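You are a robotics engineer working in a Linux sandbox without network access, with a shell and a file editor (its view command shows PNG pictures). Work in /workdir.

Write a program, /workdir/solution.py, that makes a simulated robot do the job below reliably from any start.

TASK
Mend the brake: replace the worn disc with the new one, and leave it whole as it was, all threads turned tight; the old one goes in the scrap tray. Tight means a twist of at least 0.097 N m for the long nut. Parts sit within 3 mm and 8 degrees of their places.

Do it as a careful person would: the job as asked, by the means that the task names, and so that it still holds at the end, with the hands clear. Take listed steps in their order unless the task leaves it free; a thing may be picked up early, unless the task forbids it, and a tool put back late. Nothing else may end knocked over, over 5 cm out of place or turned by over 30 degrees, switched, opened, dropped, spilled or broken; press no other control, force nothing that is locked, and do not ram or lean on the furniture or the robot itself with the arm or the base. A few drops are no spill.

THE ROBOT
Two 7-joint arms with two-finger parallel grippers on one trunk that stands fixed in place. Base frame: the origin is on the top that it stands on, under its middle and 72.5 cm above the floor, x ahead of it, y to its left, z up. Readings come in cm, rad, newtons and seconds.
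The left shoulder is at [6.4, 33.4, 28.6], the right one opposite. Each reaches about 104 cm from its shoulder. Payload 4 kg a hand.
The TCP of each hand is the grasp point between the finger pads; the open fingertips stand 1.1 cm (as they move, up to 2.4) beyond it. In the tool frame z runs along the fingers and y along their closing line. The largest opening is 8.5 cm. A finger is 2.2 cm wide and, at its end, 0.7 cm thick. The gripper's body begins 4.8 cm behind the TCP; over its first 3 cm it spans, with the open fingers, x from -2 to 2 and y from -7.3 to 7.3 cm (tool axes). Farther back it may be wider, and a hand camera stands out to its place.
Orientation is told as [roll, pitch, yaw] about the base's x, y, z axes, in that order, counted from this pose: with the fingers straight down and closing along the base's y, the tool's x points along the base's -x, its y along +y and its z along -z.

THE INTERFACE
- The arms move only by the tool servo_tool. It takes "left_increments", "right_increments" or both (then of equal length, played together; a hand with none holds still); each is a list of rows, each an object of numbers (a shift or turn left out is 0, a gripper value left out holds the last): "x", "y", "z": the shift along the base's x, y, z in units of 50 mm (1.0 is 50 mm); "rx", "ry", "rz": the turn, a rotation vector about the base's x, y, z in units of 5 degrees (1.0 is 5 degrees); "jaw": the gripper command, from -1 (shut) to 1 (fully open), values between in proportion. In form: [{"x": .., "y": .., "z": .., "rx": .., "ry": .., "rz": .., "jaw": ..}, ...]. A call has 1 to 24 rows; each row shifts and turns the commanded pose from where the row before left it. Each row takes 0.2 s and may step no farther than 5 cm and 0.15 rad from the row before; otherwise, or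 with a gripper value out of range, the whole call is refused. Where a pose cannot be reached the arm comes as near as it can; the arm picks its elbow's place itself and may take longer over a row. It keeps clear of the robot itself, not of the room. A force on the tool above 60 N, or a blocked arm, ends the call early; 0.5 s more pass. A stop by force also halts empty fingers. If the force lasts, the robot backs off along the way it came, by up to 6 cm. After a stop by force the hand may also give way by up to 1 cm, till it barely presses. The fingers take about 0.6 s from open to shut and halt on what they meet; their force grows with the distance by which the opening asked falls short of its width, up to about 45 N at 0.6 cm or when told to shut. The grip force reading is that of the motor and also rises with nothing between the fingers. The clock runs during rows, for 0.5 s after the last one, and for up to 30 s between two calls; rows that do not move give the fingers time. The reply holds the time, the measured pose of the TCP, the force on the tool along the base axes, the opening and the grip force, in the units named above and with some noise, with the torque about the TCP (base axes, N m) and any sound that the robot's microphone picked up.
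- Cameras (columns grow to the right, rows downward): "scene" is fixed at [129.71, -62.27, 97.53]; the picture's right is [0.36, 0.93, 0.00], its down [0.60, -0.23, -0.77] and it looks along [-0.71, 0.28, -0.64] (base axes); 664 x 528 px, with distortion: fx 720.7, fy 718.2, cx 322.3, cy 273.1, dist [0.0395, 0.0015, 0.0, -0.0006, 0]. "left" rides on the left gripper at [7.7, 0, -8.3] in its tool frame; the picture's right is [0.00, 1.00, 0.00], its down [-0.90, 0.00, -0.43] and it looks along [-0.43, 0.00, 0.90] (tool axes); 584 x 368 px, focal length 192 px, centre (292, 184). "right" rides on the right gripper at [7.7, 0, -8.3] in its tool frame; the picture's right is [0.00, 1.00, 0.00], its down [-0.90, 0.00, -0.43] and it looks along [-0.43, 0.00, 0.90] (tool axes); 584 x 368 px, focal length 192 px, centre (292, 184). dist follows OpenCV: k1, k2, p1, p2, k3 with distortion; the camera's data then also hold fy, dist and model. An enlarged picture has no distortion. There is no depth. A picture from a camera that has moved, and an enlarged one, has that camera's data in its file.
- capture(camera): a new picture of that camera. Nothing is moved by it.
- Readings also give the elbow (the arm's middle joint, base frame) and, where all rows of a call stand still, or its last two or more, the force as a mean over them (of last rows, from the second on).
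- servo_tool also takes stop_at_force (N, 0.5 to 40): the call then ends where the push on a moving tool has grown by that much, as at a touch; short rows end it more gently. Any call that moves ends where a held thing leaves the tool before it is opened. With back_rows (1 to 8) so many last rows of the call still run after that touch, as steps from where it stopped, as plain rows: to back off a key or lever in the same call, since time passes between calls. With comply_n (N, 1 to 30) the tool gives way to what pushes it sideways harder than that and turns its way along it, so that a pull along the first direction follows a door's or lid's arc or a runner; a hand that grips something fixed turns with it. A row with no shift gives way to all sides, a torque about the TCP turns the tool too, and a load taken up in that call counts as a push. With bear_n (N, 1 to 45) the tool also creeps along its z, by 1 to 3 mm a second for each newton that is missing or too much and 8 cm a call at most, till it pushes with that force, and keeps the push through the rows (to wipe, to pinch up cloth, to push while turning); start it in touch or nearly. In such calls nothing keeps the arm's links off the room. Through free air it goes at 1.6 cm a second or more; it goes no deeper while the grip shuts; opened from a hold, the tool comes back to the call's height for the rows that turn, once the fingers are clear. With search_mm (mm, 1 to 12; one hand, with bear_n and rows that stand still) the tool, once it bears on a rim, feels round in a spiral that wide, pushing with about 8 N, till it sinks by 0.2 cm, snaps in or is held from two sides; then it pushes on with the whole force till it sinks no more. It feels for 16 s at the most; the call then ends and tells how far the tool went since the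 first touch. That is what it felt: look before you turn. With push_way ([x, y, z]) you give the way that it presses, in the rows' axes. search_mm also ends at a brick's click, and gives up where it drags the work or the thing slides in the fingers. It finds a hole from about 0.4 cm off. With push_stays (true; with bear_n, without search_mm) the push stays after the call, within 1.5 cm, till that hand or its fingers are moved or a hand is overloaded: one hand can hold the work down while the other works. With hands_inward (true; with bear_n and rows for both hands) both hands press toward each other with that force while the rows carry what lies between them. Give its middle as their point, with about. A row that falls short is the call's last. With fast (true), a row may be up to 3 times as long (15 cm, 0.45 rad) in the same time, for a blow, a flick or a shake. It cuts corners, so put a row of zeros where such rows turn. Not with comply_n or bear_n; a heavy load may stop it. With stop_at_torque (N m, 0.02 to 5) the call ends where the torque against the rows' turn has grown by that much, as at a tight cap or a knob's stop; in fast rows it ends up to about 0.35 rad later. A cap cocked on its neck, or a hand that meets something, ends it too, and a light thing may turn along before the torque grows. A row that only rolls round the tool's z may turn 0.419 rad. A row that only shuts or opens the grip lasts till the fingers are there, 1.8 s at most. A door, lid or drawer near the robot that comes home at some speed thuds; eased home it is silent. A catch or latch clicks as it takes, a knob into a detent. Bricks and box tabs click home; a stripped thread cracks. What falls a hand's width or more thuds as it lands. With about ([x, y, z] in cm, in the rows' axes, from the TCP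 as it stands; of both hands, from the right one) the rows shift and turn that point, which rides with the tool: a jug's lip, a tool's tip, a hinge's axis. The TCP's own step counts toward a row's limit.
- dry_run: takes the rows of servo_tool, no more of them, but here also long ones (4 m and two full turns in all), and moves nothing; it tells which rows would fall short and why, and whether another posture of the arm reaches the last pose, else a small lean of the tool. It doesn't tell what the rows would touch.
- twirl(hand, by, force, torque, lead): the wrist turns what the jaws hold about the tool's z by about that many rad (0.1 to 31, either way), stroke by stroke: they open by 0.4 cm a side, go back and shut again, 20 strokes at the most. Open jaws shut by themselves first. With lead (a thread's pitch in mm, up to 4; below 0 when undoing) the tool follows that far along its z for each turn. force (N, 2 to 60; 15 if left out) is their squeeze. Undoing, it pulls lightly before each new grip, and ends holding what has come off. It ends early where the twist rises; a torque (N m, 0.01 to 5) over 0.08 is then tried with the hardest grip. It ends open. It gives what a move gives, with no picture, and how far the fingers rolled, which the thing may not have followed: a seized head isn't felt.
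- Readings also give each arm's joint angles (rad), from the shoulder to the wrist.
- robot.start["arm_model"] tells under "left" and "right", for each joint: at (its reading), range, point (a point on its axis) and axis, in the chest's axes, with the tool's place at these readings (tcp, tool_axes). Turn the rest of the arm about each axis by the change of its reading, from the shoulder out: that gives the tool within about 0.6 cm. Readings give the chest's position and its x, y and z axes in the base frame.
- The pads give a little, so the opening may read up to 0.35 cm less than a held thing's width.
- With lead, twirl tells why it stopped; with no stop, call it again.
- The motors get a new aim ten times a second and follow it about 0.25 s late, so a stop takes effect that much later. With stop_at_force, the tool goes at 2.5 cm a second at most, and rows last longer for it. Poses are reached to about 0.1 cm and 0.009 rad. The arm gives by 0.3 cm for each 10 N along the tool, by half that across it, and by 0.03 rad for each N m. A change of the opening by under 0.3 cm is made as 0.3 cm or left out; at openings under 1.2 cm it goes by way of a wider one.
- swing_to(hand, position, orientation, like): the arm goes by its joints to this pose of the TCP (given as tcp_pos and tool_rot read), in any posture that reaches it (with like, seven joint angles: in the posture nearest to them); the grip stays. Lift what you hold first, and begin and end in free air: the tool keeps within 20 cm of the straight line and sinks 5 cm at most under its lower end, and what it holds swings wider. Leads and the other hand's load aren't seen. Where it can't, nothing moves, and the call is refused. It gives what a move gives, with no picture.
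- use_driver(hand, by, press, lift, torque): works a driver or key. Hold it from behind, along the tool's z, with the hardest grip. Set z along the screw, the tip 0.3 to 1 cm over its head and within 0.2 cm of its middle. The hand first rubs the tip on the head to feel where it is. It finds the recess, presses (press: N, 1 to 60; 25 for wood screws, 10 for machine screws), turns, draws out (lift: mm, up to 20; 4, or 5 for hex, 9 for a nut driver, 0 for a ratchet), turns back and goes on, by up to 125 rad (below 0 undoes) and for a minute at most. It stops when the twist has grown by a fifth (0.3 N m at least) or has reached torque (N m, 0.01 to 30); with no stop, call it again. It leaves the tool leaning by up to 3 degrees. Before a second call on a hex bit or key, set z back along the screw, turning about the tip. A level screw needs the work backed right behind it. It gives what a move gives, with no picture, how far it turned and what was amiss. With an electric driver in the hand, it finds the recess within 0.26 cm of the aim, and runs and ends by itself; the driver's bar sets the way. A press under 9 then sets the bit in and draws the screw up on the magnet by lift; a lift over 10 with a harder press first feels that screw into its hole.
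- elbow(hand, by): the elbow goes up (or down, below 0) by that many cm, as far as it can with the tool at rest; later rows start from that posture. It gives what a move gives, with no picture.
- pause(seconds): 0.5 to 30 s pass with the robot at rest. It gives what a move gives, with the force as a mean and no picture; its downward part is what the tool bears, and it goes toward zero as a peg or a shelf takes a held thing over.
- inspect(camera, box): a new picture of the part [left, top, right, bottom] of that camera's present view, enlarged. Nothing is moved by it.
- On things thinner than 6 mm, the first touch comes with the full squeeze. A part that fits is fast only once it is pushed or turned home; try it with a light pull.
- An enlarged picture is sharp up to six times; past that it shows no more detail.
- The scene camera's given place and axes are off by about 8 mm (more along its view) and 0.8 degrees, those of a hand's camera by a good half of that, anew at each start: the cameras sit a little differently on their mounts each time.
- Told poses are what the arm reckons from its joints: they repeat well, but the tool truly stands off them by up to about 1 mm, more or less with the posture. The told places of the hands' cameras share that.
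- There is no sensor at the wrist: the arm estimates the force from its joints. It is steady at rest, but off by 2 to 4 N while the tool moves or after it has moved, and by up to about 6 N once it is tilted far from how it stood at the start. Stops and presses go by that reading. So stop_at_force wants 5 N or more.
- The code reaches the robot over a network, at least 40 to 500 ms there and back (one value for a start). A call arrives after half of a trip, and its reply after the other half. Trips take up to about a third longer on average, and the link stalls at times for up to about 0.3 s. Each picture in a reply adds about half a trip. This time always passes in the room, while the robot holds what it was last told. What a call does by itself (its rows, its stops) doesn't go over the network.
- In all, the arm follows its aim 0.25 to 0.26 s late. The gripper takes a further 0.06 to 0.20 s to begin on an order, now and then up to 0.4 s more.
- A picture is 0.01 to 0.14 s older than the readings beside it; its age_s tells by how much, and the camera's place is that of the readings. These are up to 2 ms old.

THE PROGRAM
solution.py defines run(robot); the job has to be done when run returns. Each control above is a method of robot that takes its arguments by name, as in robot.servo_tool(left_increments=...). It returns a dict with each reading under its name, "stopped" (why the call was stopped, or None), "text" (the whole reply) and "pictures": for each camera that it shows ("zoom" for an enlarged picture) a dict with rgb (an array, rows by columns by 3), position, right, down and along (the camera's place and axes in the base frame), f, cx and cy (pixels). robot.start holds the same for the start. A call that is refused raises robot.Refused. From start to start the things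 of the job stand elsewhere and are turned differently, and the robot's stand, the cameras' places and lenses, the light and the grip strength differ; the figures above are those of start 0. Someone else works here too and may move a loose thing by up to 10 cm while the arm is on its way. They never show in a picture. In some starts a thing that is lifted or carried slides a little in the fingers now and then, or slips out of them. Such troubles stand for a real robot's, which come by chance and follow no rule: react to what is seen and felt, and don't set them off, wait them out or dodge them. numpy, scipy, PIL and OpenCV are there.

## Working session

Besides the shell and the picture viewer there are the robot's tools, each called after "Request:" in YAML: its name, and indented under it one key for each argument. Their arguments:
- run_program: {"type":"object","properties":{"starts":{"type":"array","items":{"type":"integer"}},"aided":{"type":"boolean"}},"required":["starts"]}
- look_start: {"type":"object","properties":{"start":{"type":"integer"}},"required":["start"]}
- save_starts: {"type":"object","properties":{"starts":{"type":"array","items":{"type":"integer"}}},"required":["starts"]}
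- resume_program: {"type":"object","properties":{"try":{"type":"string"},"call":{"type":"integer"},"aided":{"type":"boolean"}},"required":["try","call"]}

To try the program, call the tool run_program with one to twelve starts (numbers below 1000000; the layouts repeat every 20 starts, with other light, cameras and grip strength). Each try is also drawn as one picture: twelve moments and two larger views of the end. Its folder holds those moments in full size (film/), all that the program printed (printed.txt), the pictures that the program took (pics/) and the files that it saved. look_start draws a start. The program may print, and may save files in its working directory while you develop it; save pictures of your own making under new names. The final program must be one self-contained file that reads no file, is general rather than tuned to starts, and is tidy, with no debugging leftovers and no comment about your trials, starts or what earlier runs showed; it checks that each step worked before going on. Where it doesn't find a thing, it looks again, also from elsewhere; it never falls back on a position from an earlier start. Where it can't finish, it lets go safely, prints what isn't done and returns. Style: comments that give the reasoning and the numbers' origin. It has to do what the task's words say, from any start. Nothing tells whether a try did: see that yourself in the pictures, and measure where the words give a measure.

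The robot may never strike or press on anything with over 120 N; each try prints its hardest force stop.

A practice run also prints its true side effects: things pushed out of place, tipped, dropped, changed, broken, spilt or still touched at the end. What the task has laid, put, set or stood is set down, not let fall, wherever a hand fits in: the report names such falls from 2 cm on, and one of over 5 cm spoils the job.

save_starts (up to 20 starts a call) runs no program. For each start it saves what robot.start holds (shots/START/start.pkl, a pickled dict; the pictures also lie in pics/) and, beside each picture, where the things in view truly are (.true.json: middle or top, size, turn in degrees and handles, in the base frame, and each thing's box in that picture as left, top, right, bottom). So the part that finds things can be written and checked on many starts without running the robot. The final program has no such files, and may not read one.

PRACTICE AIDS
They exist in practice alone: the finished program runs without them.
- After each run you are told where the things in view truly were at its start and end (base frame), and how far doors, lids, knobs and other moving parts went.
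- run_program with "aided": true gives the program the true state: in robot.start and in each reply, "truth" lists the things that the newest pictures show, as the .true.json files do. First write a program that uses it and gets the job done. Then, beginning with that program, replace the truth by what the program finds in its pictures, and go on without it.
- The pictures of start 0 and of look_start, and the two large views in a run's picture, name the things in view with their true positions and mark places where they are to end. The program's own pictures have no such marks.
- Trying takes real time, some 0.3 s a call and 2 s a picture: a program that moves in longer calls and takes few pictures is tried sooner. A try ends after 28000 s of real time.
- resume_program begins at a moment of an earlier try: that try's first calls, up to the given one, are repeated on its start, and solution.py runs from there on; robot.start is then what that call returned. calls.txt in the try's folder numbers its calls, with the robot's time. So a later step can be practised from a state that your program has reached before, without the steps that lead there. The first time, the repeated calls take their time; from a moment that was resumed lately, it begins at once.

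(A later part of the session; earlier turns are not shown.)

```bash
cd /workdir && cat src/c_vision.py
```

```text
# ---------------------------------------------------------------- seeing

class View:
    """One picture. mount is the camera's error (shift and turn in its own axes). hand and
    opening tell where the fingers stood, and screens lists shapes and their poses, so that
    edges behind these are left out."""

    def __init__(self, picture, mount=None, hand=None, opening=8.5):
        self.picture, self.rgb = picture, np.asarray(picture["rgb"])
        self.hand, self.opening, self.screens = hand, opening, []
        self.told = np.eye(4)
        self.told[:3] = np.c_[picture["right"], picture["down"], picture["along"],
                              picture["position"]]
        self.remount(np.zeros(6) if mount is None else mount)
        self.slopes = {}

    def remount(self, mount):
        self.frame = self.told @ nudge(mount)
        self.eye = place_of(self.frame)

    def project(self, points):
        """Pixel indices (column, row) of points; far outside for those behind the camera."""
        local = (np.asarray(points, float) - self.eye) @ self.frame[:3, :3]
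        plane = np.where(local[..., 2:] > 0.5,
                         local[..., :2] / np.maximum(local[..., 2:], 0.5), 9.0)
        picture = self.picture
        if "dist" in picture:
            # The tangential terms shift a point by under half a pixel and are left out.
            square = np.minimum((plane ** 2).sum(-1, keepdims=True), 1.0)
            plane = plane * (1 + picture["dist"][0] * square + picture["dist"][1] * square ** 2)
        return (plane * [picture["f"], picture.get("fy", picture["f"])]
                + [picture["cx"] - 0.5, picture["cy"] - 0.5])

    def ground(self, column, row, z):
        """The point at height z that a pixel shows (distortion left out)."""
        picture = self.picture
        ray = self.frame[:3, :3] @ [(column + 0.5 - picture["cx"]) / picture["f"],
                                    (row + 0.5 - picture["cy"]) / picture["f"], 1.0]
        return self.eye + ray * (z - self.eye[2]) / min(ray[2], -1e-3)

    def scale(self, point):
        """Pixels per cm at a point."""
        return self.picture["f"] / max(0.5, (point - self.eye) @ self.frame[:3, 2])

    def framed(self, pixels, margin=2):
        rows, columns = self.rgb.shape[:2]
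        return ((pixels >= margin) & (pixels <= [columns - 1 - margin, rows - 1 - margin])).all(-1)

    def sample(self, image, pixels):
        rows, columns = image.shape[:2]
        return image[np.clip(np.rint(pixels[..., 1]), 0, rows - 1).astype(int),
                     np.clip(np.rint(pixels[..., 0]), 0, columns - 1).astype(int)]

    def slope(self, blur):
        """Colour gradients along columns and rows, and their noise level. The square root
        of the brightness evens out edges in shade and in glare."""
        if blur not in self.slopes:
            image = cv2.GaussianBlur(np.sqrt(self.rgb.astype(np.float32)), (0, 0), blur)
            down, across = np.gradient(image, axis=(0, 1))
            noise = np.percentile(np.sqrt((across ** 2 + down ** 2).sum(2))[::3, ::3], 35)
            self.slopes[blur] = across, down, max(float(noise), 0.02 / blur)
        return self.slopes[blur]

    def behind_fingers(self, points):
        """Whether the line of sight to each point passes a finger or the gripper's body."""
        if self.hand is None:
            return np.zeros(np.shape(points)[:-1], bool)
        into_hand = np.linalg.inv(self.hand)
        local, eye = carried(into_hand, points), carried(into_hand, self.eye)
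        hidden = np.zeros(local.shape[:-1], bool)
        tip = finger_reach(self.opening)
        # The fingers are 2.2 cm wide; test where the ray crosses planes through them.
        for x in np.linspace(-1.2, 1.2, 5):
            share = (x - eye[0]) / np.maximum(local[..., 0] - eye[0], 1e-6)
            crossing = eye + share[..., None] * (local - eye)
            side, above_tip = abs(crossing[..., 1]) - self.opening / 2, crossing[..., 2] + tip
            finger = (above_tip > -0.1) & (side > -0.08) & (side < 1.2 + 0.6 * above_tip)
            body = (above_tip > 3.7) & (abs(crossing[..., 1]) < 7.5)
            hidden |= (share < 1) & (finger | body)
        return hidden

    def behind(self, points, shape, where):
        """Whether the line of sight to each point passes through a shape's body."""
        into_shape = np.linalg.inv(where)
        local = carried(into_shape, points)
        rays = carried(into_shape, self.eye) - local
        climb = np.where(abs(rays[..., 2:]) > 1e-6, rays[..., 2:], 1e-6)
        hidden = np.zeros(local.shape[:-1], bool)
        to_axis = -(local * rays)[..., :2].sum(-1) / ((rays[..., :2] ** 2).sum(-1) + 1e-9)
        for radius, bottom, top in shape.body:
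            # The body is shrunk a little, so that it doesn't hide its own edges.
            ends = ([bottom + 0.05, top - 0.05] - local[..., 2:]) / climb
            first, last = np.maximum(ends.min(-1), 0), np.minimum(ends.max(-1), 1)
            nearest = local + np.clip(to_axis, first, last)[..., None] * rays
            hidden |= (first < last) & (np.linalg.norm(nearest[..., :2], axis=-1) < radius - 0.05)
        return hidden

    def outline(self, shape, where):
        """A shape's edge points in the picture: pixels, normals, and which are in sight."""
        points = carried(where, shape.points)
        pixels = self.project(points)
        along = self.project(points + 0.01 * shape.tangents @ where[:3, :3].T) - pixels
        normals = along[:, ::-1] * [1, -1] / (np.linalg.norm(along, axis=1)[:, None] + 1e-9)
        in_sight = self.framed(pixels) & ~self.behind_fingers(points)
        for screen in [(shape, where)] + self.screens:
            in_sight &= ~self.behind(points, *screen)
        return pixels, normals, in_sight

    def snap(self, shape, where, reach):
        """Look for each edge point's edge up to reach (cm) to either side of it.
        Gives the pixels found, the normals, which were found and which are in sight."""
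        pixels, normals, in_sight = self.outline(shape, where)
        span = max(2.0, reach * self.scale(carried(where, shape.points.mean(0))))
        steps = np.linspace(-span, span, 41)
        probes = (pixels[:, None] + steps[:, None] * normals[:, None]).astype(np.float32)
        across, down, noise = self.slope(1.0)
        across, down = (cv2.remap(image, probes[..., 0], probes[..., 1], cv2.INTER_LINEAR)
                        for image in (across, down))
        strength = np.linalg.norm(across * normals[:, None, :1] + down * normals[:, None, 1:],
                                  axis=2)
        whole = np.sqrt((across ** 2 + down ** 2).sum(2))
        # An edge counts if it is a peak, well above the grain, and runs the expected way.
        peak = np.zeros(strength.shape, bool)
        peak[:, 1:-1] = (strength[:, 1:-1] >= strength[:, :-2]) & (strength[:, 1:-1] > strength[:, 2:])
        peak &= (strength > 2.5 * noise) & (strength > 0.87 * whole)
        best = (peak * np.sqrt(strength) * np.exp(-(steps / span) ** 2)).argmax(1)
        index = np.arange(len(pixels))
        return probes[index, best], normals, peak[index, best] & in_sight, in_sight

    def silhouette(self, shape, where, grown=0.0):
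        """Mask of the pixels that a shape's body covers, grown by some cm."""
        rims = [circle(radius + grown, z, 24)[:, :3] for radius, bottom, top in shape.body
                for z in (bottom - grown, top + grown)]
        pixels = np.rint(self.project(carried(where, np.vstack(rims)))).astype(np.int32)
        return cv2.fillConvexPoly(np.zeros(self.rgb.shape[:2], np.uint8), cv2.convexHull(pixels), 1) > 0

    def glare(self):
        """Mask of the pixels that are too bright to show a colour."""
        return self.rgb.max(2) > 245

    def tint(self, colour):
        """Mask of the red, green or yellow (brass, brake lining) pixels. Ratios are taken
        against the picture's greyer half, which cancels the camera's colour cast."""
        logs = np.log(cv2.GaussianBlur(self.rgb.astype(np.float32), (0, 0), 0.8) + 12)
        warm, cold = logs[..., 0] - logs[..., 1], logs[..., 2] - logs[..., 1]
        vivid = abs(warm) + abs(cold)
        grey = vivid <= np.median(vivid)
        warm, cold = warm - np.median(warm[grey]), cold - np.median(cold[grey])
        if colour == "red":
            return (warm > 0.35) & (cold > -0.4 * warm)
        if colour == "green":
            return (warm < -0.13) & (cold < -0.02)
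        return (cold < -0.25) & (warm > -0.08) & (warm < -1.1 * cold)


def search(view, shape, guess, span, turn=0.0, count=1, axes=None, swivel=False):
    """The likeliest poses of a shape within span (cm) of a guess, best first. Poses are
    scored by how well the picture's edges run along the shape's. The shifts lie in the level
    plane, or along the two given axes. The shape turns by up to turn about its own axis; with
    swivel it turns about the vertical instead, so that it leans in any direction."""
    axes = np.eye(3)[:2] if axes is None else axes
    scale = view.scale(carried(guess, shape.points.mean(0)))
    step = max(span / 32, 1.5 / scale, 0.12 if swivel and shape.radius > 1 else 0.03)
    across, down, noise = view.slope(round(max(0.8, 0.6 * step * scale), 1))
    xx, yy, xy = (across ** 2).sum(2), (down ** 2).sum(2), (across * down).sum(2)
    field = np.dstack([xx - yy, 2 * xy]) / (xx + yy + (4 * noise) ** 2)[..., None]
    field[[0, -1]], field[:, [0, -1]] = 0, 0
    line = np.arange(-round(span / step), round(span / step) + 1) * step
    shifts = line[:, None, None] * axes[0] + line[None, :, None] * axes[1]
    if swivel:
        middle, steps = shape.middle(guess), int(12 + 36 * np.sin(lean_of(guess)))
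        guesses = [pose(middle, 2 * np.pi * k / steps) @ shifted(guess, -middle) for k in range(steps)]
    else:
        turn = min(turn, shape.period / 2)
        steps = 1 + 2 * int(np.ceil(turn / max(step / shape.radius, 0.04)))
        guesses = [turned(guess, angle) for angle in np.linspace(-turn, turn, steps)]
    scores = []
    for where in guesses:
        _, normals, in_sight = view.outline(shape, where)
        if in_sight.sum() < 0.3 * len(in_sight) or span > shape.radius:
            in_sight = ~view.behind(carried(where, shape.points), shape, where)
        doubled = np.c_[normals[:, 0] ** 2 - normals[:, 1] ** 2, 2 * normals.prod(1)][in_sight]
        pixels = view.project(carried(where, shape.points[in_sight]) + shifts[:, :, None])
        scores.append((view.sample(field, pixels) * doubled).sum(-1).mean(-1))
    best_guess, score = np.argmax(scores, axis=0), np.max(scores, axis=0)
    window = 1 + 2 * max(1, int(0.3 * shape.radius / step))
    peaks = np.argwhere(score == ndimage.maximum_filter(score, window))
    peaks = sorted(map(tuple, peaks), key=lambda cell: -score[cell])[:count]
    return [shifted(guesses[best_guess[cell]], shifts[cell]) for cell in peaks]


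def solve(misses, start, sigma):
    """Robust Gauss-Newton on misses (pixels). sigma is each unknown's prior spread around
    zero; an unknown with a spread of 0 stays as it is."""
    values, free = np.array(start, float), np.flatnonzero(sigma)
    sigma = np.asarray(sigma, float)[free]
    for width in (4.0, 2.0, 1.0, 1.0):
        miss = misses(values)
        slopes = np.array([(misses(values + 1e-4 * np.eye(len(values))[k]) - miss) / 1e-4
                           for k in free])
        weighted = slopes / (1 + (miss / width) ** 2)
        values[free] -= np.linalg.solve(weighted @ slopes.T + np.diag(sigma ** -2.0),
                                        weighted @ miss + values[free] / sigma ** 2)
    return values


def edge_misses(view, shape, where, match):
    pixels, normals, found, _ = match
    return ((view.project(carried(where, shape.points)) - pixels) * normals).sum(1)[found]


def agreement(view, shape, where):
    """The share of a shape's visible edges that the picture shows within 0.04 cm or 1 px."""
    match = view.snap(shape, where, 0.08)
    near = max(1.0, 0.04 * view.scale(carried(where, shape.points.mean(0))))
    hits = (abs(edge_misses(view, shape, where, match)) < near).sum()
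    return hits / max(match[3].sum(), 0.4 * len(shape.points))


# Agreements: true sightings mostly reach 0.7 to 1, chance ones stay under 0.5.
SEEN, SURE = 0.55, 0.7
# The spreads of a fit's shifts and turns.
LEVEL = (1, 1, 0, 0, 0, 0.3)            # a part at a known height: it shifts and turns
UPRIGHT = (1, 1, 1, 0, 0, 0.3)          # its height is unknown too
ANYHOW = (1, 1, 1, 0.2, 0.2, 0.3)       # it may also lean


def fit(views, shape, guess, sigma, reach=0.15, anchor=None):
    """Refine a pose on the edges in one or more views; gives it and its agreement. sigma
    is the spread of the shifts and turns in the anchor's frame, by default a level one."""
    anchor = pose(carried(guess, shape.points.mean(0))) if anchor is None else anchor
    shows_turn = shape.period > 0 or abs(anchor[:3, 2] @ guess[:3, 2]) < 0.9
    sigma = np.array(sigma, float) * [1, 1, 1, 1, 1, shows_turn]
    back = np.linalg.inv(anchor) @ guess
    six = np.zeros(6)
    for share in (1.0, 0.7, 0.5, 0.35):
        matches = [view.snap(shape, anchor @ nudge(six) @ back, max(0.04, reach * share))
                   for view in views]
        six = solve(lambda values: np.concatenate(
            [edge_misses(view, shape, anchor @ nudge(values) @ back, match)
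             for view, match in zip(views, matches)]), six, sigma)
    where = anchor @ nudge(six) @ back
    return where, float(np.mean([agreement(view, shape, where) for view in views]))


def likeliest(results):
    """Of (pose, agreement) pairs, the one that agrees best."""
    return max(results, key=lambda result: result[1], default=(None, 0.0))


def locate(view, shape, guess, span, turn=np.pi, sigma=LEVEL, count=3, heights=(0.0,), swivel=False):
    """Search and refine, starting from each of the heights (cm) over the guess. Gives the
    best pose and its agreement."""
    starts = [start for height in heights
              for start in search(view, shape, shifted(guess, UP * height), span, turn, count,
                                  swivel=swivel)]
    return likeliest(fit([view], shape, start, sigma, max(0.1, span / 20)) for start in starts)


def on_sightline(view, point, z):
    """The point at height z that a view shows in the same place as a given point."""
    return view.eye + (point - view.eye) * (z - view.eye[2]) / min(point[2] - view.eye[2], -1e-3)


def locate_resting(view, part, point, span, floor=0.0):
    """Fits of a part that rests in each of its lies on a level floor, near a line of sight."""
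    def attempt(lie):
        rest = shifted(part.shape.resting(lie.lean), UP * floor)
        foot = on_sightline(view, point, part.shape.middle(rest)[2]) * [1, 1, 0]
        return locate(view, lie.shape, shifted(rest, foot), span, count=2, swivel=lie.lean == QUARTER)

    return map(attempt, part.lies)


def locate_askew(view, part, point, span, floor):
    """Fits of a part that leans on something, its lowest point about at a floor."""
    def attempt(lean):
        shape, rest = part.lie_at(lean).shape, shifted(part.shape.resting(lean), UP * floor)
        foot = on_sightline(view, point, shape.middle(rest)[2]) * [1, 1, 0]
        start, = search(view, shape, shifted(rest, foot), span, swivel=True)
        start, _ = fit([view], shape, start, ANYHOW, 0.4)
        return locate(view, shape, start, 0.2, sigma=ANYHOW, count=1)

    return map(attempt, (0.2, 0.5, np.pi - 0.35))


# Spreads in the hand's frame: between flat pads a part can slide and pitch, and roll a little.
SAGGED = (0.02, 0.02, 0.5, 0.003, 0.003, 0.003)
PITCHED = (0.5, 0.03, 0.5, 0.005, 0.2, 0.02)
SLID = (0.5, 0.1, 0.5, 0.1, 0.2, 0.02)


def locate_held(view, shape, expected):
    """The pose of a part in the fingers. It is the expected one unless it has clearly slid."""
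    pads = view.hand @ pose(UP * -1.7)
    into_pads = np.linalg.inv(pads) @ expected

    def slide(where):
        return place_of(where @ np.linalg.inv(into_pads) - pads)

    start, = search(view, shape, expected, 1.6, axes=np.array([pads[:3, 1], UP]))
    sagged = fit([view], shape, start, SAGGED, 0.08)
    results = [sagged, fit([view], shape, sagged[0], PITCHED, 0.08, anchor=pads)]
    if sagged[1] < 0.8:
        for pitch in np.radians(np.arange(-60, 61, 6)):
            start, = search(view, shape, pads @ pose((0, 0, 0), 0, pitch) @ into_pads, 1.5,
                            axes=pads[:3, [0, 2]].T)
            results.append(fit([view], shape, start, SLID, min(0.3, 0.2 * shape.radius), anchor=pads))
    # One view tells a shift along the line of sight poorly, and a face looks much the same
    # when it tilts the other way. Weight only pulls a part down and swings it about the pads,
    # so the plainest account gets a lead, and a level shift or a wide swing counts against one.
    where, score = max(results, key=lambda result: (
        result[1] + 0.1 * (result is sagged) - 0.3 * apart(expected, result[0])[1]
        - 0.5 * max(flat(slide(result[0])) - 0.1, 0)))
    # What is smaller than this is the camera's error.
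    still = np.linalg.norm(slide(where)) < 0.25 and apart(expected, where)[1] < (0.09 if shape.radius < 1 else 0.04)
    return expected if still or score < SEEN else where


def triangulate(views, points):
    """The point nearest to the lines along which the views see their points."""
    rays = [(point - view.eye) / np.linalg.norm(point - view.eye) for view, point in zip(views, points)]
    across = [np.eye(3) - np.outer(ray, ray) for ray in rays]
    return np.linalg.solve(sum(across), sum(plane @ view.eye for plane, view in zip(across, views)))


def colour_spots(view, part, others=()):
    """Where patches of a thing's colour and of about its size lie, taken as on the bench.
    What other parts of that colour cover is left out."""
    mask = view.tint(part.colour)
    for other in others:
        if other.colour == part.colour:
            mask &= ~view.silhouette(other.shape, other.pose, 0.25)
    mask = cv2.morphologyEx(mask.astype(np.uint8), cv2.MORPH_CLOSE, np.ones((3, 3)))
    spots = []
    for contour in cv2.findContours(mask, cv2.RETR_EXTERNAL, cv2.CHAIN_APPROX_SIMPLE)[0]:
        rim = np.array([view.ground(*pixel, part.shape.height / 2)[:2] for pixel in contour[:, 0]])
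        middle, radius = cv2.minEnclosingCircle(rim.astype(np.float32))
        if 0.5 * part.shape.radius - 0.15 < radius < 1.6 * part.shape.radius + 1.5:
            spots.append(np.array([*middle, part.shape.height / 2]))
    return spots


def spot(thing, views):
    """The pose of a coloured thing that stands on the bench in one of the views, or None."""
    results = []
    for view in views:
        for point in colour_spots(view, thing):
            where, _ = locate(view, thing.shape, pose(point * [1, 1, 0]),
                              0.8 + 0.2 * thing.shape.radius, count=2)
            if thing.shape is TRAY:     # it may be cut off in one view, and then fits two ways
                where, _ = fit(views, TRAY, where, LEVEL, 0.3)
            results.append((where, agreement(view, thing.shape, where)))
    where, score = likeliest(results)
    return where if score > SEEN else None


def hood_candidates(views):
    """Places where a green cylinder of the motor's size would explain the pictures, best
    first. Pictures of the motor on the leaflet and green lockers fit one view at most."""
    xs, ys = np.meshgrid(np.arange(0.0, 95), np.arange(-70.0, 71), indexing="ij")
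    feet = np.dstack([xs, ys, 0 * xs])
    body = np.array([heading(k * SIXTH) * 5.0 + UP * z for k in range(6) for z in (11, 15.5)])
    total = np.zeros(xs.shape)
    for view in views:
        green = cv2.blur(view.tint("green").astype(np.float32), (3, 3))

        def share(points):
            pixels = view.project(points)
            return (view.sample(green, pixels) * view.framed(pixels)).mean(-1)

        away = (feet - view.eye) * [1, 1, 0]
        away /= np.linalg.norm(away, axis=2, keepdims=True) + 1e-6
        aside = np.cross(away, UP)
        around = [share(np.stack([feet + way * r + UP * 16.5 for r in (8.5, 10)], axis=2))
                  for way in (aside, -aside, away)]
        total += np.maximum(share(feet[:, :, None] + body) - 0.5 * np.sum(around, axis=0), 0)
    total = ndimage.gaussian_filter(total, 1.0)
    peaks = np.argwhere((total == ndimage.maximum_filter(total, 13)) & (total > 0.25))
    return [feet[cell] for cell in sorted(map(tuple, peaks), key=lambda cell: -total[cell])]


def calibrate(views, sightings):
    """The camera's mounting error and the hood's true place, from the hood as each view
    alone shows it. Turning the wrist between the views tells the two apart."""
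    matches = [view.snap(HOOD, where, 0.06) for view, where in zip(views, sightings)]
    middle = np.mean([place_of(where) for where in sightings], axis=0) * [1, 1, 0]

    def hood(values):
        return pose(middle + [*values[6:], HOOD_SEAT])

    def misses(values):
        for view in views:
            view.remount(values[:6])
        return np.concatenate([edge_misses(view, HOOD, hood(values), match)
                               for view, match in zip(views, matches)])

    # Spreads from the robot's data: some 0.5 cm (more along the view) and 0.5 degrees.
    # They are scaled down fivefold since neighbouring edge points do not err independently.
    sigma = np.array([0.5, 0.5, 1.0, 0.009, 0.009, 0.009, 5, 5]) / 5
    values = np.zeros(8)
    for reach in (0.12, 0.07, 0.05):
        values = solve(misses, solve(lambda v: misses(v) / 5, values, sigma * 5), sigma)
        misses(values)
        matches = [view.snap(HOOD, hood(values), reach) for view in views]
    return values[:6], hood(values), min(agreement(view, HOOD, hood(values)) for view in views)
```

```bash
cd /workdir && cat src/d_arm.py src/e_bench.py
```

```text
# ---------------------------------------------------------------- the arms

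UPPER_ARM, FOREARM, WRIST_TO_TCP = 42.08, 31.44, 30.95      # from the robot's arm_model
# The hand camera in the hand's frame (see pose): columns are right, down, along, place.
CAMERA = np.array([[0, 0.902, 0.431, -7.7], [1, 0, 0, 0], [0, 0.431, -0.902, 8.3], [0, 0, 0, 1]])
HIGH = 38.0             # TCP height for overviews and swings: 10 cm over the leaflet
TOUCH = 6.0             # N; the force reading drifts by up to 4 N in motion
OUT_OF_REACH = "out of reach"


def jaw_row(opening):
    return {"jaw": float(np.clip(2 * opening / MAX_OPENING - 1, -1, 1))}


def step_row(start, end):
    """The servo row from one pose to the next, in its units of 5 cm and 5 degrees."""
    turn = Rotation.from_matrix(end[:3, :3] @ start[:3, :3].T).as_rotvec(degrees=True)
    values = np.r_[end[:3, 3] - start[:3, 3], turn] / 5
    return dict(zip(("x", "y", "z", "rx", "ry", "rz"), map(float, values)))


class Arm:
    """One arm. aim is the pose it was last told, from which the next rows count."""

    def __init__(self, robot, side):
        self.robot, self.side = robot, side
        model = robot.start["arm_model"][side]
        # The shoulder lies on the first joint's axis, at the second joint's height.
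        self.shoulder = (np.array([*model["point"][0][:2], model["point"][1][2]])
                         + robot.start["chest position"])
        self.sign = np.sign(model["axis"][0][2])        # the arms' odd joints are mirrored
        self.mount = np.zeros(6)
        # The held part, the lie that it was taken from, the grip, and its pose in the hand's frame.
        self.holding = self.lie = self.grip = self.grasp = None
        self.picture_size = robot.start["pictures"][side]["rgb"].shape[1::-1]
        self.focal = robot.start["pictures"][side]["f"]
        self.reply = robot.start
        self.aim = self.pose

    def read(self, name):
        return self.reply[f"{self.side}_{name}"]

    @property
    def pose(self):
        return pose(self.read("tcp_pos"), *self.read("tool_rot")[::-1])

    @property
    def z(self):
        return self.read("tcp_pos")[2]

    # Postures

    def bearing(self, point):
        return float(np.arctan2(point[1] - self.shoulder[1], point[0] - self.shoulder[0]))

    def easy_yaw(self, point):
        """The hand's yaw over a point at which the last joint is in the middle of its range."""
        return self.bearing(point) + np.pi

    def postures(self, hands):
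        """Joint angles for a hand pose, or a stack of them, with the elbow straight up; and
        whether each pose is in reach with 0.1 rad or more left to every joint's stop."""
        out = place_of(hands) + WRIST_TO_TCP * hands[..., :3, 2] - self.shoulder
        bend = np.arccos(np.clip(((out ** 2).sum(-1) - UPPER_ARM ** 2 - FOREARM ** 2)
                                 / (2 * UPPER_ARM * FOREARM), -1, 1))
        swing = np.arctan2(out[..., 1], out[..., 0])
        lift = (np.arctan2(np.hypot(out[..., 0], out[..., 1]), out[..., 2])
                - np.arctan2(FOREARM * np.sin(bend), UPPER_ARM + FOREARM * np.cos(bend)))
        forearm = Rotation.from_euler("ZY", np.stack([swing, lift + bend], -1).reshape(-1, 2))
        # With all joints at 0 the hand points straight up, its frame rolled by half a turn.
        rest = (forearm.inv().as_matrix().reshape(*swing.shape, 3, 3) @ hands[..., :3, :3]
                * [1, -1, -1])
        twist = np.arctan2(rest[..., 1, 2], rest[..., 0, 2])
        nod = np.arccos(np.clip(rest[..., 2, 2], -1, 1))
        spin = np.arctan2(rest[..., 2, 1], -rest[..., 2, 0])
        # A hand that points away from the shoulder gets there by nodding backwards.
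        back = abs(twist) > 2.0
        twist, nod, spin = wrap(twist + np.pi * back), np.where(back, -nod, nod), wrap(spin + np.pi * back)
        # The arm is also kept off the stretched elbow, where it moves badly.
        in_reach = (bend > 0.45) & (bend < 2.4) & (abs(swing) < 2.2) & (abs(nod) < 1.92) & (abs(spin) < 2.95)
        return np.stack([swing * self.sign, lift, 0 * lift, bend, -twist * self.sign, nod,
                         -spin * self.sign], -1), in_reach

    # Moving

    def call(self, control, **arguments):
        try:
            self.reply = getattr(self.robot, control)(**arguments)
        except self.robot.Refused as refusal:
            self.aim = self.pose
            raise Trouble(f"the robot refused a move: {refusal}") from refusal
        # The pads give, so the opening may read up to 0.35 cm under a held part's width.
        if self.holding and ("left the tool" in (self.reply["stopped"] or "")
                             or self.read("opening") < 0.8 * self.grip.width - 0.35):
            part = self.release()
            part.lose()
            raise Trouble(f"the {part.name} slipped out of the fingers")
        return self.reply

    def release(self):
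        """Note that the held part is on its own from here on."""
        part, self.holding = self.holding, None
        part.pose, self.aim = self.pose @ self.grasp, self.pose
        return part

    def play(self, rows, **options):
        """Run rows, 24 to a call. Gives why they ended early, or None."""
        for first in range(0, len(rows), 24):
            reply = self.call("servo_tool", **{f"{self.side}_increments": rows[first:first + 24]},
                              **options)
            if reply["stopped"] or OUT_OF_REACH in reply["text"]:
                self.aim = self.pose
                return reply["stopped"] or OUT_OF_REACH
        return None

    def path(self, goal, step):
        """Poses on the way to a goal. Distance and bearing from the shoulder change evenly,
        and so does the last joint's angle: the way then never crosses the unreachable zone
        at the shoulder or that joint's end stop. It starts and ends gently."""
        def coordinates(hand, spin_near):
            place = place_of(hand)
            roll, pitch, yaw = Rotation.from_matrix(hand[:3, :3]).as_euler("xyz")
            spin = spin_near + wrap(yaw - self.easy_yaw(place) - spin_near)
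            return np.array([flat(place - self.shoulder), self.bearing(place), place[2],
                             spin, pitch, roll])

        def hand_at(values):
            place = self.shoulder * [1, 1, 0] + heading(values[1]) * values[0] + UP * values[2]
            return pose(place, values[3] + values[1] + np.pi, values[4], values[5])

        # Twirling may leave the hand more than half a turn from its easy yaw.
        start = coordinates(self.aim, self.read("joint angles")[6] * self.sign)
        end = coordinates(goal, 0.0 if apart(self.aim, goal)[1] > 0.1 else start[3])
        change = abs(end - start)
        length = np.linalg.norm([change[0], change[1] * max(start[0], end[0]), change[2]])
        turn = np.linalg.norm([change[1] + change[3], change[4], change[5]])
        count = int(np.ceil(max(length / step, turn / 0.135, 0.1)))     # 0.15 rad a row at most
        speeds = np.r_[0.4, np.ones(count), 0.4] if count > 2 else np.ones(count)
        return [hand_at(start + share * (end - start))
                for share in np.cumsum(speeds) / speeds.sum()]

    def trace(self, poses, opening=None, **options):
        rows = [step_row(start, end) for start, end in zip([self.aim] + poses, poses)]
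        if opening is not None:
            rows[0].update(jaw_row(opening))
        self.aim = poses[-1]
        return self.play(rows, **options)

    def go(self, goal, step=3.0, opening=None, exact=False):
        """Move through free air, and check that the hand got there."""
        for attempt in range(3):
            why = self.trace(self.path(goal, step), opening)
            distance, angle = apart(goal, self.pose)
            # Poses are reached to 0.1 cm and 0.009 rad; more is an offset left in the aim.
            if distance < (0.1 if exact else 0.2) and angle < (0.01 if exact else 0.02):
                return
            self.aim = self.pose
            if np.linalg.norm(self.read("ft_force")) > 2 * TOUCH:
                raise Trouble(f"the {self.side} hand is held up")
        if distance > 0.3 or angle > 0.03:
            raise Trouble(f"the {self.side} hand stopped {distance:.1f} cm short: {why}")

    def rise(self, z, step=3.0):
        """Go straight up to a height, or as far as the arm reaches."""
        if self.aim[2, 3] < z:
            self.trace(self.path(at_height(self.aim, z), step))

    def swing(self, goal):
        """Go to a pose high in free air by the joints, ending with the elbow straight up.
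        Servo rows keep whatever posture the arm has, which may run into a joint's stop."""
        joints, in_reach = self.postures(goal)
        if not in_reach:
            return False
        try:
            self.call("swing_to", hand=self.side, position=place_of(goal).tolist(),
                      orientation=Rotation.from_matrix(goal[:3, :3]).as_euler("xyz").tolist(),
                      like=joints.tolist())
        except Trouble:
            return False
        self.aim = self.pose
        return apart(goal, self.pose)[0] < 1.0

    def stand_by(self, bearing):
        """Wait high up at a bearing from the shoulder, with the elbow over the hand."""
        goal = pose(self.shoulder * [1, 1, 0] + heading(bearing) * 40 + UP * (HIGH + 8), bearing + np.pi)
        self.rise(HIGH)
        if not self.swing(goal):
            self.go(goal)

    def jaw(self, opening):
        self.play([jaw_row(opening)])
        return self.read("opening")

    def lower(self, goal, force=TOUCH, step=0.25):
        """Go on toward a goal until something is touched; tells whether it was. A stop
        counts only if a second try gets no farther, since the force reading drifts."""
        for attempt in range(5):
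            before = place_of(self.pose)
            if not self.trace(self.path(goal, step), stop_at_force=force):
                return False
            if attempt and np.linalg.norm(place_of(self.pose) - before) < 0.12:
                break
        return True

    def press(self, rows, **options):
        """Run rows while the tool bears down."""
        self.play(rows, push_way=[0, 0, -1], **options)
        self.aim = self.pose

    # Looking

    def look(self, point=None, half=None):
        """The hand camera's whole view, or the part that shows half (cm) around a point."""
        if point is None:
            picture = self.robot.capture(camera=self.side)["pictures"][self.side]
        else:
            local = carried(np.linalg.inv(self.pose @ CAMERA @ nudge(self.mount)), point)
            size, depth = np.array(self.picture_size), max(local[2], 1.0)
            # Enlarging by more than six times adds no detail.
            halves = size / 2 * np.clip(2 * self.focal * half / depth / size[1], 1 / 6, 1)
            middle = np.clip(size / 2 + self.focal * local[:2] / depth, halves, size - halves)
            box = np.rint(np.r_[middle - halves, middle + halves]).astype(int).tolist()
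            picture = self.robot.inspect(camera=self.side, box=box)["pictures"]["zoom"]
        return View(picture, self.mount, self.pose, self.read("opening"))


# ---------------------------------------------------------------- the bench

CELL = 0.25             # cm; about one pixel of a hand camera 46 cm above the bench
MAP_HALF = 60.0
TALL = 27.0             # the height taken for what isn't known: that of the leaflet
HOVER = 5.0             # cm short of its goal at which the hand looks and aims
MARGIN = 2.5            # cm kept clear on the way; the arm cuts corners by about 1 cm
STEEP = 1.1             # rad; a hand that leans more has its wrist too near the bench
DRAG = 4.0              # cm; as much as a finger needs beside a part, with some slip


def hand_spheres(opening):
    """The hand and wrist as spheres (x, y, z, radius) in the hand's frame."""
    half, tip = opening / 2, -finger_reach(opening)
    side = [(0.6, half + 0.3, tip + 0.5, 0.5), (-0.6, half + 0.3, tip + 0.5, 0.5),
            (0, half + 0.2, tip + 2.0, 1.1), (0, half + 0.6, tip + 3.8, 1.2),
            (0, half + 1.8, 3.8, 1.7), (0, 5.0, 6.5, 2.1), (-5.5, 2.2, 16.5, 3.0)]
    middle = [(0, 0, 8.5, 3.8), (0, 0, 13, 5.5), (0, 0, 19, 4.8), (0, 0, 25, 4.8),
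              (0, 0, 31, 5.5), (-7.9, 0, 8.5, 2.6)]
    return np.array(side + [(x, -y, z, r) for x, y, z, r in side] + middle)


def load_spheres(arm):
    """The held part as spheres in the hand's frame. A part that slides swings by some 18
    degrees; their radius covers half of that, and MARGIN the rest."""
    shape = arm.holding.shape
    ends = [circle(share * shape.radius, z, count)[:, :3] for z in (0, shape.height)
            for share, count in ((1, 16), (0.6, 8), (0, 1))]
    hull = carried(arm.grasp, np.vstack(ends))
    return np.c_[hull, np.full(len(hull), 0.16 * shape.height)]


def squaring(hold):
    """The turn about a part's own axis after which the fingers close along its x and the
    hand is on its y side. However the part then leans (see Shape.resting), they close level."""
    if abs(hold[2, 1]) > 0.7:           # they close along that axis, so it makes no odds
        return np.eye(4)
    angle = np.arctan2(hold[1, 1], hold[0, 1])
    return pose((0, 0, 0), np.pi * (heading(angle + QUARTER) @ hold[:3, 2] < -1e-6) - angle)


def squared(holds):
    """The distinct holds that remain after squaring, and which of them each hold becomes."""
    holds = np.array([squaring(hold) @ hold for hold in holds])
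    _, first, which = np.unique(holds.round(4) + 0.0, axis=0, return_index=True, return_inverse=True)
    return holds[first], which.ravel()


class Goals:
    """Poses to which a part may be brought, their merits, and how far the hand may lean
    there. With free, the part may also be turned about its own axis."""

    def __init__(self, poses, merits=0.0, free=False, lean=STEEP):
        self.poses = np.reshape(poses, (-1, 4, 4))
        self.merits = np.ravel(merits) + np.zeros(len(self.poses))
        self.free, self.lean = free, lean


class Bench:
    """The bench round the motor: where its top is bare, and what stands on it."""

    def __init__(self, plate, views, things, shoulders):
        self.plate, self.motor, self.things = plate, place_of(plate), things
        self.studs = []
        # The terminal box is taken to be on each side of the motor that isn't seen to be free.
        self.box_sides = [side for side in (turned(plate, k * QUARTER) for k in range(4))
                          if not any(self.lacks_box(view, side) for view in views)]
        self.refused = []               # hand poses that the arm has failed to reach
        # The robot's own stand: the arms' feet, and the post with its bracket.
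        self.stand = [(pose(shoulder * [1, 1, 0]), 0, 0, 6.5, 60) for shoulder in shoulders]
        self.stand += [(np.eye(4), 0, 0, 2.5, 100)]
        xs, ys = np.meshgrid(*[np.arange(-MAP_HALF, MAP_HALF, CELL)] * 2, indexing="ij")
< truncated lines 299-385 >
...ose((x, y, 0)), 0, 0, 0.7, 1.3)       # the plate's bolts
                   for x in (-7, 7) for y in (-7, 7)]
        solids += [(pose(stud), 0, 0, 0.45, STUD_TOP) for stud in self.studs]
        return solids + [solid for thing in self.things if thing is not skip and thing.pose is not None
                         for solid in thing.solids]

    @staticmethod
    def distance(points, solids):
        """From each point to the nearest solid; below zero inside one."""
        nearest = np.full(points.shape[:-1], np.inf)
        for where, half_x, half_y, radius, top in solids:
            x, y = points[..., 0] - where[0, 3], points[..., 1] - where[1, 3]
            cos, sin = np.cos(yaw_of(where)), np.sin(yaw_of(where))
            x, y = abs(cos * x + sin * y) - half_x, abs(cos * y - sin * x) - half_y
            aside = (np.hypot(np.maximum(x, 0), np.maximum(y, 0)) + np.minimum(np.maximum(x, y), 0)
                     - radius)
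            above = points[..., 2] - top
            nearest = np.minimum(nearest, np.hypot(np.maximum(aside, 0), np.maximum(above, 0))
                                 + np.minimum(np.maximum(aside, above), 0))
        return nearest

    def gap(self, points, solids):
        """The level distance from points to the nearest solid, however low that is."""
        return self.distance(points - UP * 100, solids)

    def floors(self, view, part, point):
        """The heights on which a part may rest along the line of sight to a point: the bench,
        and the tops of what stands on it. Those within a centimetre count as one."""
        floors = [0.0]
        for solid in self.solids(skip=part):
            _, half_x, half_y, radius, top = solid
            middle = on_sightline(view, point, top + part.shape.height / 2)
            if (min(half_x, half_y) + radius > 0.8 and self.gap(middle, [solid]) < 1.0
                    and min(abs(top - floor) for floor in floors) > 1.0):
                floors.append(top)
        return floors

    def room(self, hands, spheres, solids, floor=0.0):
        """The least clearance of spheres that ride with each of a stack of hand poses."""
        points = carried(hands, spheres[:, :3])
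        # The unknown is taken as upright walls, which errs by 2 cm or more on the safe side.
        unknown = np.maximum(self.to_unknown[self.cell(points)] + 2, points[..., 2] - TALL)
        nearest = np.min([self.distance(points, solids), unknown, points[..., 2] - floor], axis=0)
        return (nearest - spheres[:, 3]).min(-1)

    def ease(self, arm, hands, part, grip, most_lean=STEEP):
        """How well each of a stack of hand poses suits for taking or leaving a part: clear of
        all else, nearly upright, with the wrist near mid range. Minus infinity where it won't do."""
        joints, usable = arm.postures(hands)
        usable &= arm.postures(hands @ pose(UP * HOVER))[1] & (lean_of(hands) < most_lean)
        usable &= abs(hands[..., 2, 1]) < 0.6
        for refused in self.refused:
            usable &= ((np.linalg.norm(place_of(hands - refused)[..., :2], axis=-1) > 4)
                       | (np.linalg.norm((hands - refused)[..., :3, :3], axis=(-2, -1)) > 0.7))
        hands, joints, spheres = hands[usable], joints[usable], hand_spheres(grip.wide)
        solids = self.solids(skip=part) + self.stand
        # The fingers pass close to things by design, and feel their way; the rest of the hand
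        # wants more room. The spheres stand out from the true shapes by about 0.5 cm.
        fingers = spheres[:, 2] < 3
        finger_room, body_room = (self.room(hands, spheres[some], solids) for some in (fingers, ~fingers))
        lean, bend, spin = lean_of(hands), joints[:, 3], abs(joints[:, 6])
        score = np.full(usable.shape, -np.inf)
        score[usable] = np.where(
            (finger_room > -0.5) & (body_room > -0.5),
            2 * np.minimum(finger_room, 0.5) + 5 * np.minimum(finger_room + 0.1, 0)
            + np.minimum(body_room, 3.0) + 2 * np.minimum(body_room, 0.5)
            - 2.5 * lean - 2 * lean ** 2 - 10 * abs(hands[:, 2, 1])
            - 0.15 * spin ** 2 - 3 * np.maximum(spin - 2.4, 0) - 0.3 * joints[:, 4] ** 2
            - 3 * np.maximum(bend - 2.2, 0) - 2 * np.maximum(0.7 - bend, 0), -np.inf)
        return score

    # Plans

    def worth(self, arm, part, grip, holds, goals):
        """The merit of each goal (rows) for a part in each of some holds (columns)."""
        holds, which = squared(holds) if goals.free else (holds, np.arange(len(holds)))
        ease = self.ease(arm, goals.poses[:, None] @ holds, part, grip, goals.lean)
        return (ease + goals.merits[:, None])[:, which]

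    def best_hold(self, arm, part, goals):
        """The best way to take a part as it lies that also serves at a goal: the part's pose,
        a grip and one of its holds. None if there is none."""
        best, most = None, -np.inf
        # Only the proper grip will do for putting a part on the motor.
        for rank, grip in enumerate(part.lie.grips[:None if goals.free else 1]):
            for where in part.like_poses:
                score = self.ease(arm, where @ grip.holds, part, grip) - 1.5 * bool(rank)
                holds, score = grip.holds[np.isfinite(score)], score[np.isfinite(score)]
                if len(holds) and len(goals.poses):
                    score += self.worth(arm, part, grip, holds, goals).max(0)
                    if score.max() > most:
                        best, most = (where, grip, holds[score.argmax()]), score.max()
        return best

    def best_goal(self, arm, goals):
        """The pose to which the held part is best brought; None if no goal can be reached."""
        hold = np.linalg.inv(arm.grasp)
        score = self.worth(arm, arm.holding, arm.grip, hold[None], goals)[:, 0]
        if not np.isfinite(score).any():
            return None
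        return goals.poses[score.argmax()] @ (squaring(hold) if goals.free else np.eye(4))

    def best_drag(self, arm, part):
        """How to draw a part into the open under the fingertips: the hand's pose on top of it,
        and the shift. None if the hand can't get at it."""
        middle, top = part.shape.middle(part.pose), max(solid[-1] for solid in part.solids)
        hands = at_height(pose(middle), top) @ TOUCHING.holds
        ease = self.ease(arm, hands, part, TOUCHING)
        hands, ease = hands[np.isfinite(ease)], ease[np.isfinite(ease)]
        # What is lower than the part's underside is no obstacle to it.
        solids = [solid for solid in self.solids(skip=part) + self.stand if solid[-1] > 2 * middle[2] - top + 0.3]
        best, most = None, -np.inf
        for way in [heading(angle) * DRAG for angle in ALL_ROUND] if len(hands) else []:
            track = middle + np.linspace(0, 1, 5)[:, None] * way
            gaps = np.minimum(self.gap(track, solids), self.to_unknown[self.cell(track)]) - part.shape.radius
            if gaps.min() < min(gaps[0], 0.3) - 0.2 or self.to_edge[self.cell(track[-1])] < 6:
                continue
            score = ease + gaps[-1] * 2 + np.min([self.ease(arm, pose(way * share) @ hands, part, TOUCHING)
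                                                  for share in (0.5, 1)], axis=0)
            if score.max() > most:
                best, most = (hands[score.argmax()], way), score.max()
        return best

    def sites(self, arm, spots, part, radius):
        """How well spots on the bench suit a part: with room round it, away from the edge and
        the robot's stand, and in the ring (29 to 67 cm out) that an upright hand reaches."""
        out, off_motor = (spots - arm.shoulder)[:, :2], (spots - self.motor)[:, :2]
        reach, distance = np.linalg.norm(out, axis=1) + 1e-6, np.linalg.norm(off_motor, axis=1)
        # On its way out to the spot the arm should pass the post by 10 cm.
        share = np.clip(-out @ arm.shoulder[:2] / reach ** 2, 0, 1)
        past_post = np.linalg.norm(arm.shoulder[:2] + share[:, None] * out, axis=1)
        to_stand = self.gap(spots, self.stand) - 1.5
        gap = np.min([self.gap(spots, self.solids(skip=part)), to_stand,
                      self.to_unknown[self.cell(spots)] - 2], axis=0) - radius
        brink = self.to_edge[self.cell(spots)] - radius
        halfway = self.to_unknown[self.cell(self.motor + (spots - self.motor) * [[[0.4]], [[0.7]]])]
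        # Gaps count up to what the open hand needs. A nut that falls may roll some 10 cm.
        score = (np.minimum(gap, 3.0) + 0.15 * np.minimum(gap, 5.0)
                 + 0.4 * np.minimum(brink, 11.0 if part.shape is NUT else 5.0) + 0.2 * np.minimum(brink, 14.0)
                 - 0.08 * distance - 0.3 * np.maximum(7 - halfway.min(0), 0)
                 - 0.3 * np.maximum(abs(reach - 48) - 19, 0) - 1.5 * np.maximum(10 - past_post, 0)
                 - 0.3 * np.maximum(14 - to_stand, 0))
        # One thing should not stand under the way from the motor to another.
        for other in self.things:
            if other is not part and other.pose is not None and not other.mounted:
                x, y, _ = place_of(other.pose) - self.motor
                angle = abs(wrap(np.arctan2(off_motor[:, 1], off_motor[:, 0]) - np.arctan2(y, x)))
                score -= 0.1 * np.maximum(6 - angle * np.minimum(distance, np.hypot(x, y)), 0)
        # A wide part stands safely with a quarter of its radius over the edge.
        return np.where((gap > 0.7) & (brink > -0.25 * radius) & (abs(reach - 50) < 30), score, -np.inf)

    def places(self, arm, part, lean, avoid=()):
        """Goals on the bare bench for a part at a lean, from which it can be taken on again."""
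        spots = self.points[::4, ::4].reshape(-1, 3)
        spots = spots[np.linalg.norm(spots - self.motor, axis=1) < 48]
        radius = part.shape.radius if lean == 0 else np.hypot(part.shape.radius, part.shape.height / 2)
        # The way should be short, the more so with the weak holds on a part that has toppled.
        score = (self.sites(arm, spots, part, radius) - (0.2 if part.lie.lean else 0.05)
                 * np.linalg.norm((spots - place_of(part.pose))[:, :2], axis=1))
        for spot in avoid:
            score[np.linalg.norm((spots - spot)[:, :2], axis=1) < 2 * radius + 1] = -np.inf
        # The magnet comes off last and needs much room: leave it a good place.
        magnet, = (thing for thing in self.things if thing.shape is MAGNET)
        if part is not magnet and (magnet.seat is None or magnet.mounted and not magnet.handled):
            later = self.sites(arm, spots, part, MAGNET.radius)
            top = np.argsort(-later)[:400]
            left = np.linalg.norm(spots[:, None] - spots[top], axis=2) > radius + MAGNET.radius + 1.5
            score += np.maximum(np.where(left, later[top], -np.inf).max(1), -20)
        chosen, merits = [], []
        while len(chosen) < 20 and np.isfinite(score.max()):
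            chosen.append(pose(spots[score.argmax()]))
            merits.append(score.max())
            score[np.linalg.norm(spots - place_of(chosen[-1]), axis=1) < 3.5] = -np.inf
        chosen = np.reshape(chosen, (-1, 1, 4, 4))
        turns = chosen @ np.array([pose((0, 0, 0), yaw) for yaw in ALL_ROUND[::2]])
        lie = part.lie_at(lean if lean >= QUARTER else 0.0)
        grip = lie.grips[0]
        if lie.lean:        # one hold has to take it up, and to right it further on the spot
            up, down = (self.ease(arm, turns[:, :, None] @ part.shape.resting(lean) @ squared(grip.holds)[0],
                                  part, grip) for lean in (lean, lie.aims[0]))
            again = (up + down.max(1, keepdims=True)).max(2)
        else:               # upright, it can be taken from any side
            again = self.ease(arm, chosen @ grip.holds, part, grip, part.seat_lean).max(1, keepdims=True)
        return Goals(turns @ part.shape.resting(lean), np.array(merits)[:, None] + again + np.zeros(12),
                     free=True)

    def safe_heights(self, poses, spheres, solids, margins=MARGIN):
        """For each hand pose, the least height from which on spheres clear everything."""
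        low, high = np.full(len(poses), -0.5), np.full(len(poses), 36.0)
        for halving in range(7):
            lift = (low + high) / 2
            lifted = poses.copy()
            lifted[:, 2, 3] += lift
            free = self.room(lifted, spheres, solids, floor=-np.inf) >= margins
            low, high = np.where(free, low, lift), np.where(free, lift, high)
        # Over the bare bench, 4 cm leave room for a nut or disc that has been moved into the way.
        lowest = (carried(poses, spheres[:, :3])[..., 2] - spheres[:, 3]).min(1)
        return poses[:, 2, 3] + np.maximum(np.maximum(high, 0), 4.0 - lowest)

    def route(self, arm, goal, step):
        """Poses that lead to a goal. Of a straight and some bowed ways the one is taken that
        stays lowest and well on the bench, so that what slips comes to least harm."""
        straight = np.array([arm.aim] + arm.path(goal, step))
        spheres, solids = hand_spheres(arm.read("opening")), self.solids(skip=arm.holding)
        if arm.holding:
            spheres = np.vstack([spheres, load_spheres(arm)])
        ends, index = straight[[0, -1]], np.arange(len(straight))
        end_room = np.maximum(self.room(ends, spheres, solids, floor=-np.inf) - 0.1, 0)
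        across = np.cross(UP, place_of(goal - arm.aim)) * np.sin(np.pi * index / index[-1])[:, None]

        def bowed(share):
            poses = straight.copy()
            poses[:, :3, 3] += share * across
            # Where the way begins or ends close to something, the margin grows from there.
            from_ends = np.linalg.norm(place_of(poses[:, None] - ends)[..., :2], axis=2)
            margins = np.minimum((end_room + 0.4 * from_ends).min(1), MARGIN)
            heights = self.safe_heights(poses, spheres, solids, margins)
            # Keep each height for the neighbouring poses too, and climb one step a row at most.
            poses[:, 2, 3] = (heights - step * np.maximum(abs(index[:, None] - index) - 1, 0)).max(1)
            return poses

        def cost(poses):
            way = np.linalg.norm(np.diff(place_of(poses), axis=0), axis=1).sum()
            brink = np.maximum(12 - self.to_edge[self.cell(place_of(poses))], 0).mean()
            return (poses[:, 2, 3].mean() + 0.4 * way + 1.5 * brink * bool(arm.holding)
                    + 100 * (~arm.postures(poses)[1]).mean()
                    + 100 * (self.room(poses, spheres, self.stand) < 1.5).mean())

        def upright(hand, start, end):
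            count = int(np.ceil(abs(end - start) / step))
            return [at_height(hand, z) for z in np.linspace(start, end, count + 1)[1:]]

        poses = min(map(bowed, (0, 0.15, -0.15, 0.3, -0.3)), key=cost)
        return (upright(arm.aim, arm.aim[2, 3], poses[0, 2, 3]) + list(poses[1:])
                + upright(goal, poses[-1, 2, 3], goal[2, 3]))
```

```bash
cd /workdir && sed -n 66,165p src/e_bench.py
```

```text
        self.box_sides = [side for side in (turned(plate, k * QUARTER) for k in range(4))
                          if not any(self.lacks_box(view, side) for view in views)]
        self.refused = []               # hand poses that the arm has failed to reach
        # The robot's own stand: the arms' feet, and the post with its bracket.
        self.stand = [(pose(shoulder * [1, 1, 0]), 0, 0, 6.5, 60) for shoulder in shoulders]
        self.stand += [(np.eye(4), 0, 0, 2.5, 100)]
        xs, ys = np.meshgrid(*[np.arange(-MAP_HALF, MAP_HALF, CELL)] * 2, indexing="ij")
        self.points = self.motor + np.dstack([xs, ys, 0 * xs])
        plans = [self.plan_view(view) for view in views]
        on_top = self.front_edge(plans)
        distance = np.hypot(xs, ys)
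        bare = np.any([self.bare(*plan, on_top, distance) for plan in plans], axis=0)
        # Known things are kept as solids, and may move. In a picture they reach out beyond
        # their feet by up to 0.7 times their height.
        bare |= distance < PLATE.radius + 2
        for thing in things:
            if thing.pose is not None and not thing.mounted:
                bare |= (np.linalg.norm(self.points - place_of(thing.pose), axis=2)
                         < thing.shape.radius + 0.7 * thing.shape.height + 1.5)
        # Specks under 2 cm wide are stains and shadows' edges. Gaps under 9 cm between the
        # rest are plain parts of one thing, such as the paper between the leaflet's pictures.
        unknown = ndimage.distance_transform_edt(on_top & ~bare) * CELL > 1.0
        unknown = ndimage.distance_transform_edt(~unknown) * CELL < 1.0 + 4.5
        unknown = ndimage.distance_transform_edt(unknown) * CELL > 4.5
        unknown[[0, -1]] = unknown[:, [0, -1]] = True
        areas, _ = ndimage.label(~unknown & on_top)
        unknown = areas != np.bincount(areas[areas > 0]).argmax()      # islands don't count
        self.to_unknown = ndimage.distance_transform_edt(~(unknown & on_top)) * CELL
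        self.to_edge = (ndimage.distance_transform_edt(on_top) * CELL if not on_top.all()
                        else self.to_unknown)

    def cell(self, points):
        index = np.rint((np.asarray(points)[..., :2] - self.motor[:2] + MAP_HALF) / CELL)
        return tuple(np.moveaxis(np.clip(index, 0, len(self.points) - 1).astype(int), -1, 0))

    # The map

    def plan_view(self, view):
        """A picture laid out on the bench's plane: its colour slopes, and what it covers."""
        pixels = view.project(self.points).astype(np.float32)
        image = cv2.remap(view.rgb.astype(np.float32), pixels[..., 0], pixels[..., 1],
                          cv2.INTER_LINEAR, borderMode=cv2.BORDER_REPLICATE)
        logs = cv2.GaussianBlur(np.log(image + 20), (0, 0), 1.0)
        # The top is mottled in brightness but not in hue, so hue weighs three times as much.
        grey = logs.mean(2, keepdims=True)
        slopes = np.stack(np.gradient(grey + 3 * (logs - grey), axis=(0, 1)), axis=-1)
        return slopes, view.framed(pixels) & ~view.behind_fingers(self.points)

    def lacks_box(self, view, side):
        points = carried(side, [(8.6, y, 7.0) for y in (-1.5, 0, 1.5)])
        pixels = view.project(points)
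        return (view.framed(pixels) & ~view.sample(view.tint("green"), pixels) & ~view.behind_fingers(points)
                & ~view.behind(points, HOOD, at_height(side, HOOD_SEAT))).all()

    def front_edge(self, plans):
        """The cells on the bench's side of its front edge. That is the one straight line
        near the motor that runs through the whole picture; the leaflet's foot is short."""
        distances, along = np.arange(PLATE.radius, 40, CELL), np.arange(-45.0, 45, 2)
        grains = [np.median(np.linalg.norm(slopes, axis=(2, 3))[seen]) for slopes, seen in plans]
        best, on_top = 0.5, np.ones(self.points.shape[:2], bool)
        for angle in np.radians(np.arange(360)):
            out = heading(angle)
            cells = self.cell(self.motor + distances[:, None, None] * out
                              + along[:, None] * np.cross(UP, out))
            hits = looks = 0
            for (slopes, seen), grain in zip(plans, grains):
                strength = np.linalg.norm(slopes[cells] @ out[:2], axis=-1) / grain
                hits += (seen[cells] * strength ** 2 / (strength ** 2 + 4)).sum(1)
                looks += seen[cells].sum(1)
            score = hits / np.maximum(looks, len(along))
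            if score.max() > best:
                best, on_top = score.max(), (self.points - self.motor) @ out < distances[score.argmax()]
        return on_top

    @staticmethod
    def bare(slopes, seen, on_top, distance):
        """The plain areas of one view that reach up to the motor's plate."""
        strength = np.linalg.norm(slopes, axis=(2, 3))
        plain = seen & on_top & (strength < 3.0 * np.median(strength[seen & on_top]))
        cores = ndimage.binary_erosion(plain, np.ones((7, 7)))      # shuts gaps in outlines
        labels, _ = ndimage.label(cores)
        ring = labels[(distance > PLATE.radius + 2) & (distance < PLATE.radius + 5)]
        cores &= (np.bincount(ring, minlength=labels.max() + 1) > 0.05 * len(ring))[labels]
        return ndimage.binary_dilation(cores, np.ones((7, 7)))

    # Clearance

    def solids(self, skip=None):
        """All that is known to stand about, in the form of Thing.solids."""
        solids = [(self.plate, 8.5, 8.5, 0, 0.6), (self.plate, 0, 0, 6.6, DISC_SEAT),
                  (self.plate, 0, 0, 0.6, STUD_TOP),        # the shaft
                  (np.eye(4), 7.5, 2.5, 2.5, 16)]           # the bracket on the robot's post
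        solids += [(side @ pose((7, 0, 0)), 2.5, 3.3, 0, BOX_TOP) for side in self.box_sides]
        solids += [(self.plate @ pose((x, y, 0)), 0, 0, 0.7, 1.3)       # the plate's bolts
                   for x in (-7, 7) for y in (-7, 7)]
        solids += [(pose(stud), 0, 0, 0.45, STUD_TOP) for stud in self.studs]
        return solids + [solid for thing in self.things if thing is not skip and thing.pose is not None
                         for solid in thing.solids]

    @staticmethod
```

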